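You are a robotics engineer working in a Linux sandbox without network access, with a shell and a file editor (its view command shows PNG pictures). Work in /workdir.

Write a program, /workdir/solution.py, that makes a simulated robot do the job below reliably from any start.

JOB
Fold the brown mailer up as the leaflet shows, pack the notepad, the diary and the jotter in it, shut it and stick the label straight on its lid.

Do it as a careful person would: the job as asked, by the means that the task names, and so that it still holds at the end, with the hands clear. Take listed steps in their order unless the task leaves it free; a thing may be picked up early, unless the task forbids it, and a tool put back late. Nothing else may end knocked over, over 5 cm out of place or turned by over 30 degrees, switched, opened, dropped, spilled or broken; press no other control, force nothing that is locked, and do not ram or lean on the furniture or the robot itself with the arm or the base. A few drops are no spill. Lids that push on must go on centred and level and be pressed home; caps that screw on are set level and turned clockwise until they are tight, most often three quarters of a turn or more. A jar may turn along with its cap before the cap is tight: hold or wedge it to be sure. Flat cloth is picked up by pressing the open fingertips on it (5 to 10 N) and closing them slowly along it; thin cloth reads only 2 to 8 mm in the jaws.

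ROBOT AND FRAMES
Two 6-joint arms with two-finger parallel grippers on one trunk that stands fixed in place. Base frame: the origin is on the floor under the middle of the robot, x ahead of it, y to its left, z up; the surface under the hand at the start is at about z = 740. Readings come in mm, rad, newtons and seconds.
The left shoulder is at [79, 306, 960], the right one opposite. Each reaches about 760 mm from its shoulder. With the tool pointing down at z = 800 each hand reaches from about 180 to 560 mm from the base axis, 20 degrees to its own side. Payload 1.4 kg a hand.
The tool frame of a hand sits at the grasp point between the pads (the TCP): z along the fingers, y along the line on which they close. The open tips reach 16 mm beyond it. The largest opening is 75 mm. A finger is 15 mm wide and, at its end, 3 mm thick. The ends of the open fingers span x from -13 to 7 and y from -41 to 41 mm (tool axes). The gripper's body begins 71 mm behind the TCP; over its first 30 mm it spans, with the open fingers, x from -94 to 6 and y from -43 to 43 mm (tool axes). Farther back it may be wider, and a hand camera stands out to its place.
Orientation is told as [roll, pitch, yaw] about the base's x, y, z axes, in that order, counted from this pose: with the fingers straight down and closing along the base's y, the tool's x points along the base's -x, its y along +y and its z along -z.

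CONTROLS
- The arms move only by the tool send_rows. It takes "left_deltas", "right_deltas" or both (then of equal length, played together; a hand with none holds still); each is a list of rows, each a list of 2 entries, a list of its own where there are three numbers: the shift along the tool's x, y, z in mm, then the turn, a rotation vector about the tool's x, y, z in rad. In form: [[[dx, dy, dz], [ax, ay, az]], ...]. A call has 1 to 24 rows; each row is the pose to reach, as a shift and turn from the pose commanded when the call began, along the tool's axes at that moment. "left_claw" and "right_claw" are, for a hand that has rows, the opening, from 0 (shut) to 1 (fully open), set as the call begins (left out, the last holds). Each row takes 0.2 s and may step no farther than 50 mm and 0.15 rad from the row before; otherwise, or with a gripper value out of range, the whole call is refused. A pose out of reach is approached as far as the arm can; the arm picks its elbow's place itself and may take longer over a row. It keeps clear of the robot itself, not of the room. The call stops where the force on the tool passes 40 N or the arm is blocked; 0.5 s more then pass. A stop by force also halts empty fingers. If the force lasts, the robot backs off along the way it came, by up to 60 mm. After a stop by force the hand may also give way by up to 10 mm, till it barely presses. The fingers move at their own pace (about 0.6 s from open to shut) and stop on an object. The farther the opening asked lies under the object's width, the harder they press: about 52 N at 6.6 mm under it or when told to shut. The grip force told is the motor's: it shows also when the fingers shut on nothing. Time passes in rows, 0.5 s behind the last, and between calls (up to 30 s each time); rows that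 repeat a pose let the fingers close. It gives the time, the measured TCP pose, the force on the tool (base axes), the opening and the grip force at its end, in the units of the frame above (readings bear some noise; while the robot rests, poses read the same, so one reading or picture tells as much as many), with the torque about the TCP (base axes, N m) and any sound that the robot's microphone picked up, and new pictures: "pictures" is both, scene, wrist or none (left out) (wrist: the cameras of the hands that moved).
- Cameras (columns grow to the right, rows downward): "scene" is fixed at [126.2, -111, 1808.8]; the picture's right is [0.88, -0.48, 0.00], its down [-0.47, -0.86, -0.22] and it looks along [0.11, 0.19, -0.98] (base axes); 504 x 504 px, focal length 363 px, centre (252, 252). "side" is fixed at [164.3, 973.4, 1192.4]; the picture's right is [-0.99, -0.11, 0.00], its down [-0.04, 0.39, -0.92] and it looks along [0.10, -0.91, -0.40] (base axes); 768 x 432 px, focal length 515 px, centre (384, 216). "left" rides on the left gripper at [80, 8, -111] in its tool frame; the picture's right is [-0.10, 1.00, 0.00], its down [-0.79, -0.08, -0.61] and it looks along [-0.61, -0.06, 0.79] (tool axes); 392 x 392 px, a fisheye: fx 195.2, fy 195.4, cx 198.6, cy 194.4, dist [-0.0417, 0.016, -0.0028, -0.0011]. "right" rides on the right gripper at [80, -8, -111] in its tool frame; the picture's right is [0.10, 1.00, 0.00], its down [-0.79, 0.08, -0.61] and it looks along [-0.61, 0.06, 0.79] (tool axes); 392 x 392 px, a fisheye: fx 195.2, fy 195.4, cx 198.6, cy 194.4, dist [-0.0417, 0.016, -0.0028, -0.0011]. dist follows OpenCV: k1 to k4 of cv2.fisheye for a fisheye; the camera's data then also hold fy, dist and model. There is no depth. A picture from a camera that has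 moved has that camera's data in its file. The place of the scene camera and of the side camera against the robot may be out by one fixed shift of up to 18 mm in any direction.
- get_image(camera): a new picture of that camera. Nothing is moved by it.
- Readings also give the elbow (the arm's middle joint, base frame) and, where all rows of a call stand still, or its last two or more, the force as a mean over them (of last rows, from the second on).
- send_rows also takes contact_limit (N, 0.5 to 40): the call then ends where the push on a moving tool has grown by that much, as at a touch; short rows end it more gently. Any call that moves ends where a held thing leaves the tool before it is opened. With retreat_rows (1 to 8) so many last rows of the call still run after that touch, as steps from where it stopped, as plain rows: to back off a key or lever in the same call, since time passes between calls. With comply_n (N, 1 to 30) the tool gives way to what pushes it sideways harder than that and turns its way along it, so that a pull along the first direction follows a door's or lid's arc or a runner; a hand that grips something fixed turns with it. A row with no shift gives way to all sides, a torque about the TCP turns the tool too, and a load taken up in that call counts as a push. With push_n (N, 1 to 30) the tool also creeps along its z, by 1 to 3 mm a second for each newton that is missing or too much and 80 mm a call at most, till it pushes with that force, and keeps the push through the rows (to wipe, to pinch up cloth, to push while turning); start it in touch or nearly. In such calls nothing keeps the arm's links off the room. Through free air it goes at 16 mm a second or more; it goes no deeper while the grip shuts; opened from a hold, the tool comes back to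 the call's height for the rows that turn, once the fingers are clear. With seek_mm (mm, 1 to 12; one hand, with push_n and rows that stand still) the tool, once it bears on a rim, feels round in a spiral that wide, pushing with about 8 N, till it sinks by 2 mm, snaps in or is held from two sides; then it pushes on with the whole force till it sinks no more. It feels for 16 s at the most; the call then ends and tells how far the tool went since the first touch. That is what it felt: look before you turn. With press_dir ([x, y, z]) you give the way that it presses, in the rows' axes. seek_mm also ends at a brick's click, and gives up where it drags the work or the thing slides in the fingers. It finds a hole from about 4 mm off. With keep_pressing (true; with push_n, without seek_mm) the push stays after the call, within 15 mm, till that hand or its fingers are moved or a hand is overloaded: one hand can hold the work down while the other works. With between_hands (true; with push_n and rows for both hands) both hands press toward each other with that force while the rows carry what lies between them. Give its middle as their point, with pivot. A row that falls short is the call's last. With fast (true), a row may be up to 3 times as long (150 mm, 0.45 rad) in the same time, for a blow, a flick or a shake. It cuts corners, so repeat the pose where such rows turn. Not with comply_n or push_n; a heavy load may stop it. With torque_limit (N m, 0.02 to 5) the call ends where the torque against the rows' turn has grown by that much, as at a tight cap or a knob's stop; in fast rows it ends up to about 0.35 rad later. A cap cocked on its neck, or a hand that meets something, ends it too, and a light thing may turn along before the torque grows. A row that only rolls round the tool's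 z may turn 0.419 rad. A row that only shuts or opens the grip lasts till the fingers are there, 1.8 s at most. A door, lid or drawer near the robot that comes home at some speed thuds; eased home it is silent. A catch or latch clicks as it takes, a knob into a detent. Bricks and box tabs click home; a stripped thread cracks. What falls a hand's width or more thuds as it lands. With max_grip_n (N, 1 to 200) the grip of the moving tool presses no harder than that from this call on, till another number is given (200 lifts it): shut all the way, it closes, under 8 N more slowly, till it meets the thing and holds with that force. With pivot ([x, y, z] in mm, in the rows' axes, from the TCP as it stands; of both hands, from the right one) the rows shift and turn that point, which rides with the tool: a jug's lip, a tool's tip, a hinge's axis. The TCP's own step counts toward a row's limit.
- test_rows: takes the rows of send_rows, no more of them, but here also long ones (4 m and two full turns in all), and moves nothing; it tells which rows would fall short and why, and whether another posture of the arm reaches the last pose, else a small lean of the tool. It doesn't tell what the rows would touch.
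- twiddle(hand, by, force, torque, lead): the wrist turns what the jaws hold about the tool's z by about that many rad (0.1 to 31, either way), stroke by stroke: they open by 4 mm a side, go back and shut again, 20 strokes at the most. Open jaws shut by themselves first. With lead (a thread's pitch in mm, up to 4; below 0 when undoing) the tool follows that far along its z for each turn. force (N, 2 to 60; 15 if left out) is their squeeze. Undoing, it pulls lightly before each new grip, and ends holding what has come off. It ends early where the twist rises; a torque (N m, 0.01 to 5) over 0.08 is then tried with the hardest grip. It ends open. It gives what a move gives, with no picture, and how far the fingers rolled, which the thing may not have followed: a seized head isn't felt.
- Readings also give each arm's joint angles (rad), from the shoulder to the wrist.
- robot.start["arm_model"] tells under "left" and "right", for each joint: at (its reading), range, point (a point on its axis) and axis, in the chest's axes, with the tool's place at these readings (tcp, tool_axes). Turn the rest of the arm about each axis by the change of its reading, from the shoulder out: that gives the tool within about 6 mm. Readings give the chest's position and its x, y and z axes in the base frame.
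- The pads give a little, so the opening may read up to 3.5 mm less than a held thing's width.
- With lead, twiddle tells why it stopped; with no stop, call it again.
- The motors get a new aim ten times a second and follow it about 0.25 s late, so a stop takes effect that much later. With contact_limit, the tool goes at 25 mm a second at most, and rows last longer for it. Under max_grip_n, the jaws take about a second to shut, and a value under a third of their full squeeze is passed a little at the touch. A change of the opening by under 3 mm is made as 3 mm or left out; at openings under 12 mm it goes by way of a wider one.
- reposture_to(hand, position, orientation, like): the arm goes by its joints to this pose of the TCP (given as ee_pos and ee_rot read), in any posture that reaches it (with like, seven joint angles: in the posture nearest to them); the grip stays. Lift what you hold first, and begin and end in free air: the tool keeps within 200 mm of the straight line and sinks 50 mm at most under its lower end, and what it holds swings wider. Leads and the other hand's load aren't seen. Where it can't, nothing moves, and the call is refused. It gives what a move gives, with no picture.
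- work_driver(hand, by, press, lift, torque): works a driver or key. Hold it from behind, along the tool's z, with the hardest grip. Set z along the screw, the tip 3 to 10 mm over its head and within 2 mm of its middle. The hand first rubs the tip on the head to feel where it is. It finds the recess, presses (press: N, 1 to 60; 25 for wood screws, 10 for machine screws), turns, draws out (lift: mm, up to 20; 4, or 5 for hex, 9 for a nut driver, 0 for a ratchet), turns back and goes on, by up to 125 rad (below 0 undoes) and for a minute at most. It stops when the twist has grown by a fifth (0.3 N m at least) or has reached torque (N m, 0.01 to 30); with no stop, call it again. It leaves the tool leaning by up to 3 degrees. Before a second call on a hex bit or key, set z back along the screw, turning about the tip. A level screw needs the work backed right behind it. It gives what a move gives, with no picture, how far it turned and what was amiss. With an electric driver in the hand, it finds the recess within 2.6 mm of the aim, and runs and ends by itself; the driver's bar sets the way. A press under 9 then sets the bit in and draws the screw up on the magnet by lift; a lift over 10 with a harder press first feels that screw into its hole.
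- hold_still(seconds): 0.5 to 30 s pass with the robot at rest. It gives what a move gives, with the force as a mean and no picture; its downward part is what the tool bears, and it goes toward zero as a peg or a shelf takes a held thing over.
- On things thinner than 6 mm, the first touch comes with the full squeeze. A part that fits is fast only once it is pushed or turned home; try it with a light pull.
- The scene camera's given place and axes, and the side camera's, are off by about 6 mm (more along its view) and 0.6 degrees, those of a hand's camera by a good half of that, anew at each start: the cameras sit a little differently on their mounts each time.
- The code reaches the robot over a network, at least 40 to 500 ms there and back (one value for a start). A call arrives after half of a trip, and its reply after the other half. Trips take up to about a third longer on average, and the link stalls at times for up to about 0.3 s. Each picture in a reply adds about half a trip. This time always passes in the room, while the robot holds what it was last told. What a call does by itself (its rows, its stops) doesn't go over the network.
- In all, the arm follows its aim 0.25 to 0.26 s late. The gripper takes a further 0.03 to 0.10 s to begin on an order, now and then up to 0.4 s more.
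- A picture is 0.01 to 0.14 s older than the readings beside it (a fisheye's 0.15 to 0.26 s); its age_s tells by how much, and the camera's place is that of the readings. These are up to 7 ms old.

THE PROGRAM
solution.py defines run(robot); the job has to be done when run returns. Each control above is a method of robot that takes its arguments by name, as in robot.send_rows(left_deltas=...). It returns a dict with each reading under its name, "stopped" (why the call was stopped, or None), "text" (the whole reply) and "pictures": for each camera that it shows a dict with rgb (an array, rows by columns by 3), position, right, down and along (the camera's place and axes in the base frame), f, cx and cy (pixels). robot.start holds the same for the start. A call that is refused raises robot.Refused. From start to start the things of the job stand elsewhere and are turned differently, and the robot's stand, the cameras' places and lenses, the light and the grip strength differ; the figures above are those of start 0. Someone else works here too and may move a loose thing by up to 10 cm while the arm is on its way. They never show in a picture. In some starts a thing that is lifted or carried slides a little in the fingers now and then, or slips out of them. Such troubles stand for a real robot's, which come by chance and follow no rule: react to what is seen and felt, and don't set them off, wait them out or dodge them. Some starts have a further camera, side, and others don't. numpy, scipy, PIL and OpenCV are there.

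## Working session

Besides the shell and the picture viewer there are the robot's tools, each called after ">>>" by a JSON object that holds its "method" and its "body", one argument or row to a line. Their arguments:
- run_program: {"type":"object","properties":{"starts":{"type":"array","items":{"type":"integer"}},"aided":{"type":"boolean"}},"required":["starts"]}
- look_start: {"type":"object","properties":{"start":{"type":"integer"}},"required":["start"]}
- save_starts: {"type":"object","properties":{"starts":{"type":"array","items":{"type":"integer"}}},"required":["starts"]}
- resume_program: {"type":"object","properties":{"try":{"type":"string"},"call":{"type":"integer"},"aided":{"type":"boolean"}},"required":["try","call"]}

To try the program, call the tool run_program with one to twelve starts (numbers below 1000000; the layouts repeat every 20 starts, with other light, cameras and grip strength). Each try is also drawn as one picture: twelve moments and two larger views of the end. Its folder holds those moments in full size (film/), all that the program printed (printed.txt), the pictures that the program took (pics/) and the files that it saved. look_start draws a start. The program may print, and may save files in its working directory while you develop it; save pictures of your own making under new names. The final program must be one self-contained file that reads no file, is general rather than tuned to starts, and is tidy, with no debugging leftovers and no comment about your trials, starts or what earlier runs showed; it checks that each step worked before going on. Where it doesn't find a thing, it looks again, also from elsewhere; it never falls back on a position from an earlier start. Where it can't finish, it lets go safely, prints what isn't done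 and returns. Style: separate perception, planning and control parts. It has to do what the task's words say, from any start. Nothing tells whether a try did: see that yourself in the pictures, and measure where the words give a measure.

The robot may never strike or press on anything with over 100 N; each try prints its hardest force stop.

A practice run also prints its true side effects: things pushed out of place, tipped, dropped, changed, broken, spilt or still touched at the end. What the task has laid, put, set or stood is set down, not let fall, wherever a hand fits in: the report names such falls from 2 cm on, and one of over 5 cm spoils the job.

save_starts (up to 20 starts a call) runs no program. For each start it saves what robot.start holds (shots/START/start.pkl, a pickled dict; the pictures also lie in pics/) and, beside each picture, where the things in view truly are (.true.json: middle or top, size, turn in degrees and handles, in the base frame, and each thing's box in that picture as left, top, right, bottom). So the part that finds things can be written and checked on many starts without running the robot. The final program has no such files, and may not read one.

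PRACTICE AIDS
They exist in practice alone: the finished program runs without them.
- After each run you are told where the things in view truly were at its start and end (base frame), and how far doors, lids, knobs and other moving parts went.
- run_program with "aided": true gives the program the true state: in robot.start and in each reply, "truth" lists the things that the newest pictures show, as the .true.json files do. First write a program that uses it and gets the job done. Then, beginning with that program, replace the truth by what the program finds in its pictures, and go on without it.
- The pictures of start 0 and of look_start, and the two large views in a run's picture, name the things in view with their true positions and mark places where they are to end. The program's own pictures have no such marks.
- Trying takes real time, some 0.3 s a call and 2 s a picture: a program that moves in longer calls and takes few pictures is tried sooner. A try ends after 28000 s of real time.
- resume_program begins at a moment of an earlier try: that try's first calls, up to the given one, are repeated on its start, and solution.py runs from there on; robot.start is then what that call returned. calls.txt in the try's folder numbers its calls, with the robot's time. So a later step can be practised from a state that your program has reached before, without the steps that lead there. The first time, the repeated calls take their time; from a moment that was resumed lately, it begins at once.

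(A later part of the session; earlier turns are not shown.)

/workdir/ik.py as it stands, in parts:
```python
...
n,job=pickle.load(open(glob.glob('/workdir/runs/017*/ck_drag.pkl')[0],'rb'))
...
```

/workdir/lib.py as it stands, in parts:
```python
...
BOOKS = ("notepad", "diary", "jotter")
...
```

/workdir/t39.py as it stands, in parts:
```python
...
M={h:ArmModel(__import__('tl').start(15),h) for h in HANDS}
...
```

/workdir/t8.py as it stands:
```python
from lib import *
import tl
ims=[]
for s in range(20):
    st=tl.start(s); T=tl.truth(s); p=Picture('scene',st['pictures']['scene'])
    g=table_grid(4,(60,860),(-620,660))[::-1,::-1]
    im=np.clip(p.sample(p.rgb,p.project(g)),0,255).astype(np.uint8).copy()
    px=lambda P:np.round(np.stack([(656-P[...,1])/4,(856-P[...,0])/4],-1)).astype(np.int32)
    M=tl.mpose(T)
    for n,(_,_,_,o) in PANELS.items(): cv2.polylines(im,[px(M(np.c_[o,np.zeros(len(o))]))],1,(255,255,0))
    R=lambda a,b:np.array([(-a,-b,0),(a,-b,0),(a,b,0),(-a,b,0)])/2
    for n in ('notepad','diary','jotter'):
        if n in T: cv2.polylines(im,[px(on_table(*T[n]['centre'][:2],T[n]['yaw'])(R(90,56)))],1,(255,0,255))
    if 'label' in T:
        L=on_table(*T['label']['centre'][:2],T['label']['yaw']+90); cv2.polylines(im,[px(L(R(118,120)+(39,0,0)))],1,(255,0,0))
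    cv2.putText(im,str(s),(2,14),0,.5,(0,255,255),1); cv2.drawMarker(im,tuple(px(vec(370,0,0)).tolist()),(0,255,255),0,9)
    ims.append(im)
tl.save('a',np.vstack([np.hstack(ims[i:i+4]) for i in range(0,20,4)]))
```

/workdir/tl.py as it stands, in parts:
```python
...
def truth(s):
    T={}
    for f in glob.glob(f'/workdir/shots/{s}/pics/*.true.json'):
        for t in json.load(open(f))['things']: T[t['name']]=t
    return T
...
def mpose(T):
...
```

```bash
cd /workdir; sed -i "s/p=Picture('scene',st\['pictures'\]\['scene'\])/p=Picture('scene',st['pictures']['scene'],np.ones(3,np.float32))/" t8.py; python3 t8.py; cat ik.py t31.py t39.py t40.py; python3 - <<'E'
import tl
from lib import *
for s in range(20):
    T=tl.truth(s); M=tl.mpose(T); l=T['label']
    print(s,'M',M.p[:2].round(),round(M.yaw),'L',l['centre'][:2],l['yaw']+90,[(n[0],*T[n]['centre'][:2],T[n]['yaw']) for n in BOOKS if n in T],[(k,v['centre'][:2],v.get('yaw')) for k,v in T.items() if 'leaf' in k or 'instr' in k])
print(list(T))
E
```

```text
import pickle,glob
from lib import *
np.set_printoptions(precision=0,suppress=True,linewidth=200)
n,job=pickle.load(open(glob.glob('/workdir/runs/017*/ck_drag.pkl')[0],'rb'))
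def path(h,aims,q=None,show=True):
    m=job.rig[h].model; q=job.rig[h].q if q is None else q; out=[]
    for tag,a in aims:
        q,miss=m.solve(a.pose,q,m.true,0.02); mar=np.degrees(np.minimum(q-m.low,m.high-q)).min(); out.append((miss,mar))
        if show: print(tag,'miss %.1f'%miss,np.degrees(q),'wrist',m.chain(q)[1][3])
    return out
if __name__=='__main__':
    m=job.rig['left'].model; print(np.degrees(m.low),np.degrees(m.high))
    for bx in (345,400):
        job.box=on_table(bx,0,0)
        def at(u0,b,r,roll,T=(0,0,60)):
            t=np.radians(b); a=job.aim('left',vec(u0,84,1.5)+r*vec(np.cos(t),0,np.sin(t)),T); a.R=a.R@rz(roll); return b,a
        path('left',[at(-59,b,234,b) for b in (0,30,60,80,100)])
        path('left',[at(59,b,112,b) for b in (0,45,90,120,140,165)])
from clr import *
from tl import truth
R='right'; m=job.rig[R].model
def axes(psi,tilt,flip):
    return rz(psi)@hand_axes(90*flip,tilt,0)
def test(P,Rm,w=20):
    a=Aim(P,Rm); best=None
    for seed in (m.at,):
        q=m.at.copy(); start=m.true(q)
        for s in np.linspace(0,1,6)[1:]:
            q,miss=m.solve(start.toward(a.pose,s),q,m.true,.02)
    if miss>2: return None
    o=parts(R,q,w); A=np.vstack(list(o.values()))
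    e=np.linalg.norm(np.maximum(np.c_[A[:,0]-165,A[:,2]-860,800-A[:,2],np.abs(A[:,1])-450],0),axis=1).min()
    return np.degrees(np.minimum(q-m.low,m.high-q)).min(),e,o
def feed(o,lab):
    A=lab.inv()(np.vstack(list(o.values())))-(39,0,0)
    return np.linalg.norm(np.maximum(np.c_[np.abs(A[:,0])-60,np.abs(A[:,1])-59,A[:,2]],0),axis=1).min()
if __name__=='__main__':
  for s in sorted(range(20),key=lambda s:truth(s)['label']['centre'][0]):
    l=truth(s)['label']; lab=Pose(l['centre'],rz(l['yaw']+90)); out=[]
    for tilt in (45,60):
        row=''
        for flip in (1,-1):
            for psi in (-60,-45,-30,-15,0,15,30,45,60):
                r=test(lab((-33,-20*np.sin(np.radians(psi)),0)),lab.R@axes(psi,tilt,flip))
                row+='.' if r is None else 'j' if r[0]<5 else 'p' if r[1]<8 else 'f' if feed(r[2],lab)<1 else 'O'
            row+=' '
        out.append(row)
    print('%2d'%s,l['centre'][:2],'%4d'%(l['yaw']+90),'| '.join(out))
  for bx in ((350,0),(400,0),(450,0),(400,80),(400,160),(450,160)):
    out=[]
    for tilt in (45,60):
        row=''
        for flip in (1,-1):
            for psi in (-60,-45,-30,-15,0,15,30,45,60):
                r=test(vec(bx[0]-33,bx[1]-20,805),axes(psi,tilt,flip))
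                row+='.' if r is None else 'j' if r[0]<5 else 'p' if r[1]<8 else 'O'
            row+=' '
        out.append(row)
    print('box',bx,'| '.join(out))
from harness import *
import clr
np.set_printoptions(precision=0,suppress=True,linewidth=200)
def load(run):
    A=pickle.load(open(glob.glob(f'runs/{run}*/aims.pkl')[0],'rb')); S={}
    for st,h,box,a,w,n in A:
        st=[x for x in st if hasattr(Job,x)]; name=st[-1] if st else f'run{n}'
        B=box.inv(); loc=Aim(B(a.place),B.R@a.R,B.R@a.force,a.point); L=S.setdefault((name,h),[])
        if not L or L[-1][0].pose.gap(loc.pose)[0]>25 or L[-1][0].pose.gap(loc.pose)[1]>.2 or np.linalg.norm(L[-1][0].force-loc.force)>5: L.append((loc,w))
    return S
M={h:ArmModel(__import__('tl').start(15),h) for h in HANDS}
for m in M.values(): m.errors=m.errors*0
def test(h,L,box):
    m=M[h]; q=m.at; worst=(99,'')
    for a,w in L:
        a=Aim(box(a.place),box.R@a.R,box.R@a.force,a.point); q,miss=m.solve(a.pose,q)
        if miss>1: j=np.argmin(np.minimum(q-m.low,m.high-q)); return -9,(str(j+1) if min(q[j]-m.low[j],m.high[j]-q[j])<.01 else 'r')
        j=q+m.give(q,a); mar=np.degrees(np.minimum(j-m.low,m.high-j)); worst=min(worst,(mar.min(),str(mar.argmin()+1)))
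        c=m.told(j)((85,8*SIDE[h],-118))
        if 780<c[2]<866 and c[0]<184: return -9,'P'
    return worst
if __name__=='__main__':
    S=load(sys.argv[1]); yaw=float(sys.argv[2]); xs=range(310,431,30); ys=range(-90,181,45)
    print('y',list(ys),'for x',list(xs))
    for (n,h),L in S.items():
        if n.startswith('run') or n in('drag','hold','lift_off','let_go'): continue
        rows=[''.join('.' if (t:=test(h,L,on_table(x,y,yaw)))[0]>3 else t[1] for y in ys) for x in xs]
        if set(''.join(rows))!={'.'}: print(f'{n:20s}',h[0],' '.join(rows))
from t39 import *
S=load(sys.argv[1])
A=('pry','raise_back_wall','tip_back'); skip=('drag','hold','lift_off','let_go')
for nm,sel,xs in (('A',lambda n:n in A,(310,335,360)),('B',lambda n:n not in A+skip and not n.startswith('run'),(360,380,400))):
  for yaw in (-8,5,15,25):
    o=[]
    for x in xs:
        r=''
        for y in (-100,-50,0,50,100,150,190):
            bad=[(t,n,h) for (n,h),L in S.items() if sel(n) and (t:=test(h,L,on_table(x,y,yaw)))[0]<2]
            r+='.   ' if not bad else f'{bad[0][1][:1]}{bad[0][2][0].upper()}{bad[0][0][1]} '
        o.append(r)
    print(nm,f'{yaw:3d}','| '.join(o))
box=on_table(390,60,10); clr.job.box=box
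for (n,h),L in S.items():
    if h=='right':
        m=clr.job.rig[h].model; q=m.at; P=[]
        for a,w in L:
            q,_=m.solve(Aim(box(a.place),box.R@a.R,point=a.point).pose,q,m.true); P.append(box.inv()(np.vstack(list(clr.parts(h,q,w).values()))))
        P=np.vstack(P); P=P[P[:,2]<82]; P=P[P[:,1]<-150]
        if len(P): print(n,[(u,int(-P[(P[:,0]>=u)&(P[:,0]<u+40),1].min())) for u in range(-200,280,40) if ((P[:,0]>=u)&(P[:,0]<u+40)).any()])
0 M [283.  55.] 17 L [294.0, -278.0] 17.0 [('n', 237.0, 468.0, -161.0), ('d', 304.0, 347.0, 148.0), ('j', 506.0, 322.0, -61.0)] []
1 M [ 372. -110.] 15 L [449.0, -439.0] -21.0 [('n', 590.0, 138.0, 18.0), ('d', 588.0, 274.0, 36.0), ('j', 435.0, 228.0, 89.0)] []
2 M [403.  29.] -32 L [423.0, -355.0] -21.0 [('n', 375.0, 424.0, -41.0), ('d', 430.0, 302.0, 110.0), ('j', 638.0, 253.0, -19.0)] []
3 M [353. 103.] 1 L [245.0, -223.0] 35.0 [('n', 314.0, 564.0, 166.0), ('d', 454.0, 553.0, -152.0), ('j', 511.0, 375.0, 42.0)] []
4 M [401. 107.] -5 L [559.0, -234.0] -19.0 [('n', 380.0, 444.0, 79.0), ('d', 557.0, 352.0, 38.0), ('j', 635.0, 451.0, 5.0)] []
5 M [333.   7.] -7 L [294.0, -288.0] -23.0 [('n', 252.0, 469.0, 24.0), ('d', 395.0, 364.0, 93.0), ('j', 486.0, 336.0, -78.0)] []
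6 M [308.  43.] -4 L [406.0, -203.0] -5.0 [('n', 228.0, 411.0, -172.0), ('d', 419.0, 458.0, -47.0), ('j', 546.0, 340.0, 119.0)] []
7 M [265.  85.] -12 L [347.0, -341.0] 33.0 [('n', 542.0, 285.0, 98.0), ('d', 421.0, 236.0, -64.0), ('j', 385.0, 360.0, -20.0)] []
8 M [422. -48.] -27 L [554.0, -349.0] -4.0 [('n', 329.0, 241.0, -89.0), ('d', 505.0, 324.0, 72.0), ('j', 629.0, 169.0, 8.0)] []
9 M [421. -20.] 21 L [440.0, -356.0] 27.0 [('n', 482.0, 272.0, -30.0), ('d', 471.0, 402.0, 72.0), ('j', 633.0, 285.0, 145.0)] []
10 M [249. -35.] 9 L [357.0, -345.0] -36.0 [('n', 499.0, 280.0, -34.0), ('d', 220.0, 232.0, 175.0), ('j', 486.0, 165.0, -14.0)] []
11 M [311. -78.] 2 L [398.0, -483.0] 34.0 [('n', 530.0, 156.0, -173.0), ('d', 258.0, 266.0, 30.0), ('j', 434.0, 324.0, -120.0)] []
12 M [ 310. -102.] 11 L [361.0, -398.0] -30.0 [('n', 219.0, 289.0, 153.0), ('d', 435.0, 223.0, 27.0), ('j', 569.0, 172.0, 1.0)] []
13 M [289. -46.] -7 L [386.0, -309.0] 20.0 [('n', 358.0, 457.0, 13.0), ('d', 345.0, 317.0, 82.0), ('j', 448.0, 310.0, 53.0)] []
14 M [360.  73.] 0 L [404.0, -226.0] -7.0 [('n', 290.0, 380.0, -83.0), ('d', 402.0, 365.0, 111.0), ('j', 539.0, 346.0, -61.0)] []
15 M [322. -11.] 8 L [506.0, -268.0] 2.0 [('n', 342.0, 322.0, -13.0), ('d', 472.0, 390.0, 6.0), ('j', 472.0, 270.0, -127.0)] []
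16 M [ 362. -131.] 10 L [398.0, -449.0] 28.0 [('n', 423.0, 223.0, 177.0), ('d', 475.0, 337.0, 164.0), ('j', 595.0, 145.0, 168.0)] []
17 M [413.  83.] -18 L [421.0, -219.0] -7.0 [('n', 314.0, 399.0, 102.0), ('d', 488.0, 427.0, 89.0), ('j', 627.0, 350.0, -63.0)] []
18 M [407. -66.] 30 L [604.0, -322.0] 31.0 [('n', 336.0, 329.0, -76.0), ('d', 506.0, 238.0, -119.0), ('j', 491.0, 373.0, 60.0)] []
19 M [267.  75.] -26 L [333.0, -298.0] 20.0 [('n', 458.0, 469.0, 93.0), ('d', 322.0, 385.0, -47.0), ('j', 518.0, 335.0, -90.0)] []
['brown mailer', 'notepad', 'brown mailer inside', 'diary', 'jotter', 'label', 'brown mailer back wall', 'brown mailer right outer wall', 'brown mailer right back ear', 'brown mailer right wall top', 'brown mailer front wall', 'brown mailer right front ear', 'brown mailer lid', 'brown mailer left inner wall', 'brown mailer right inner wall', 'brown mailer right lid wing']
```

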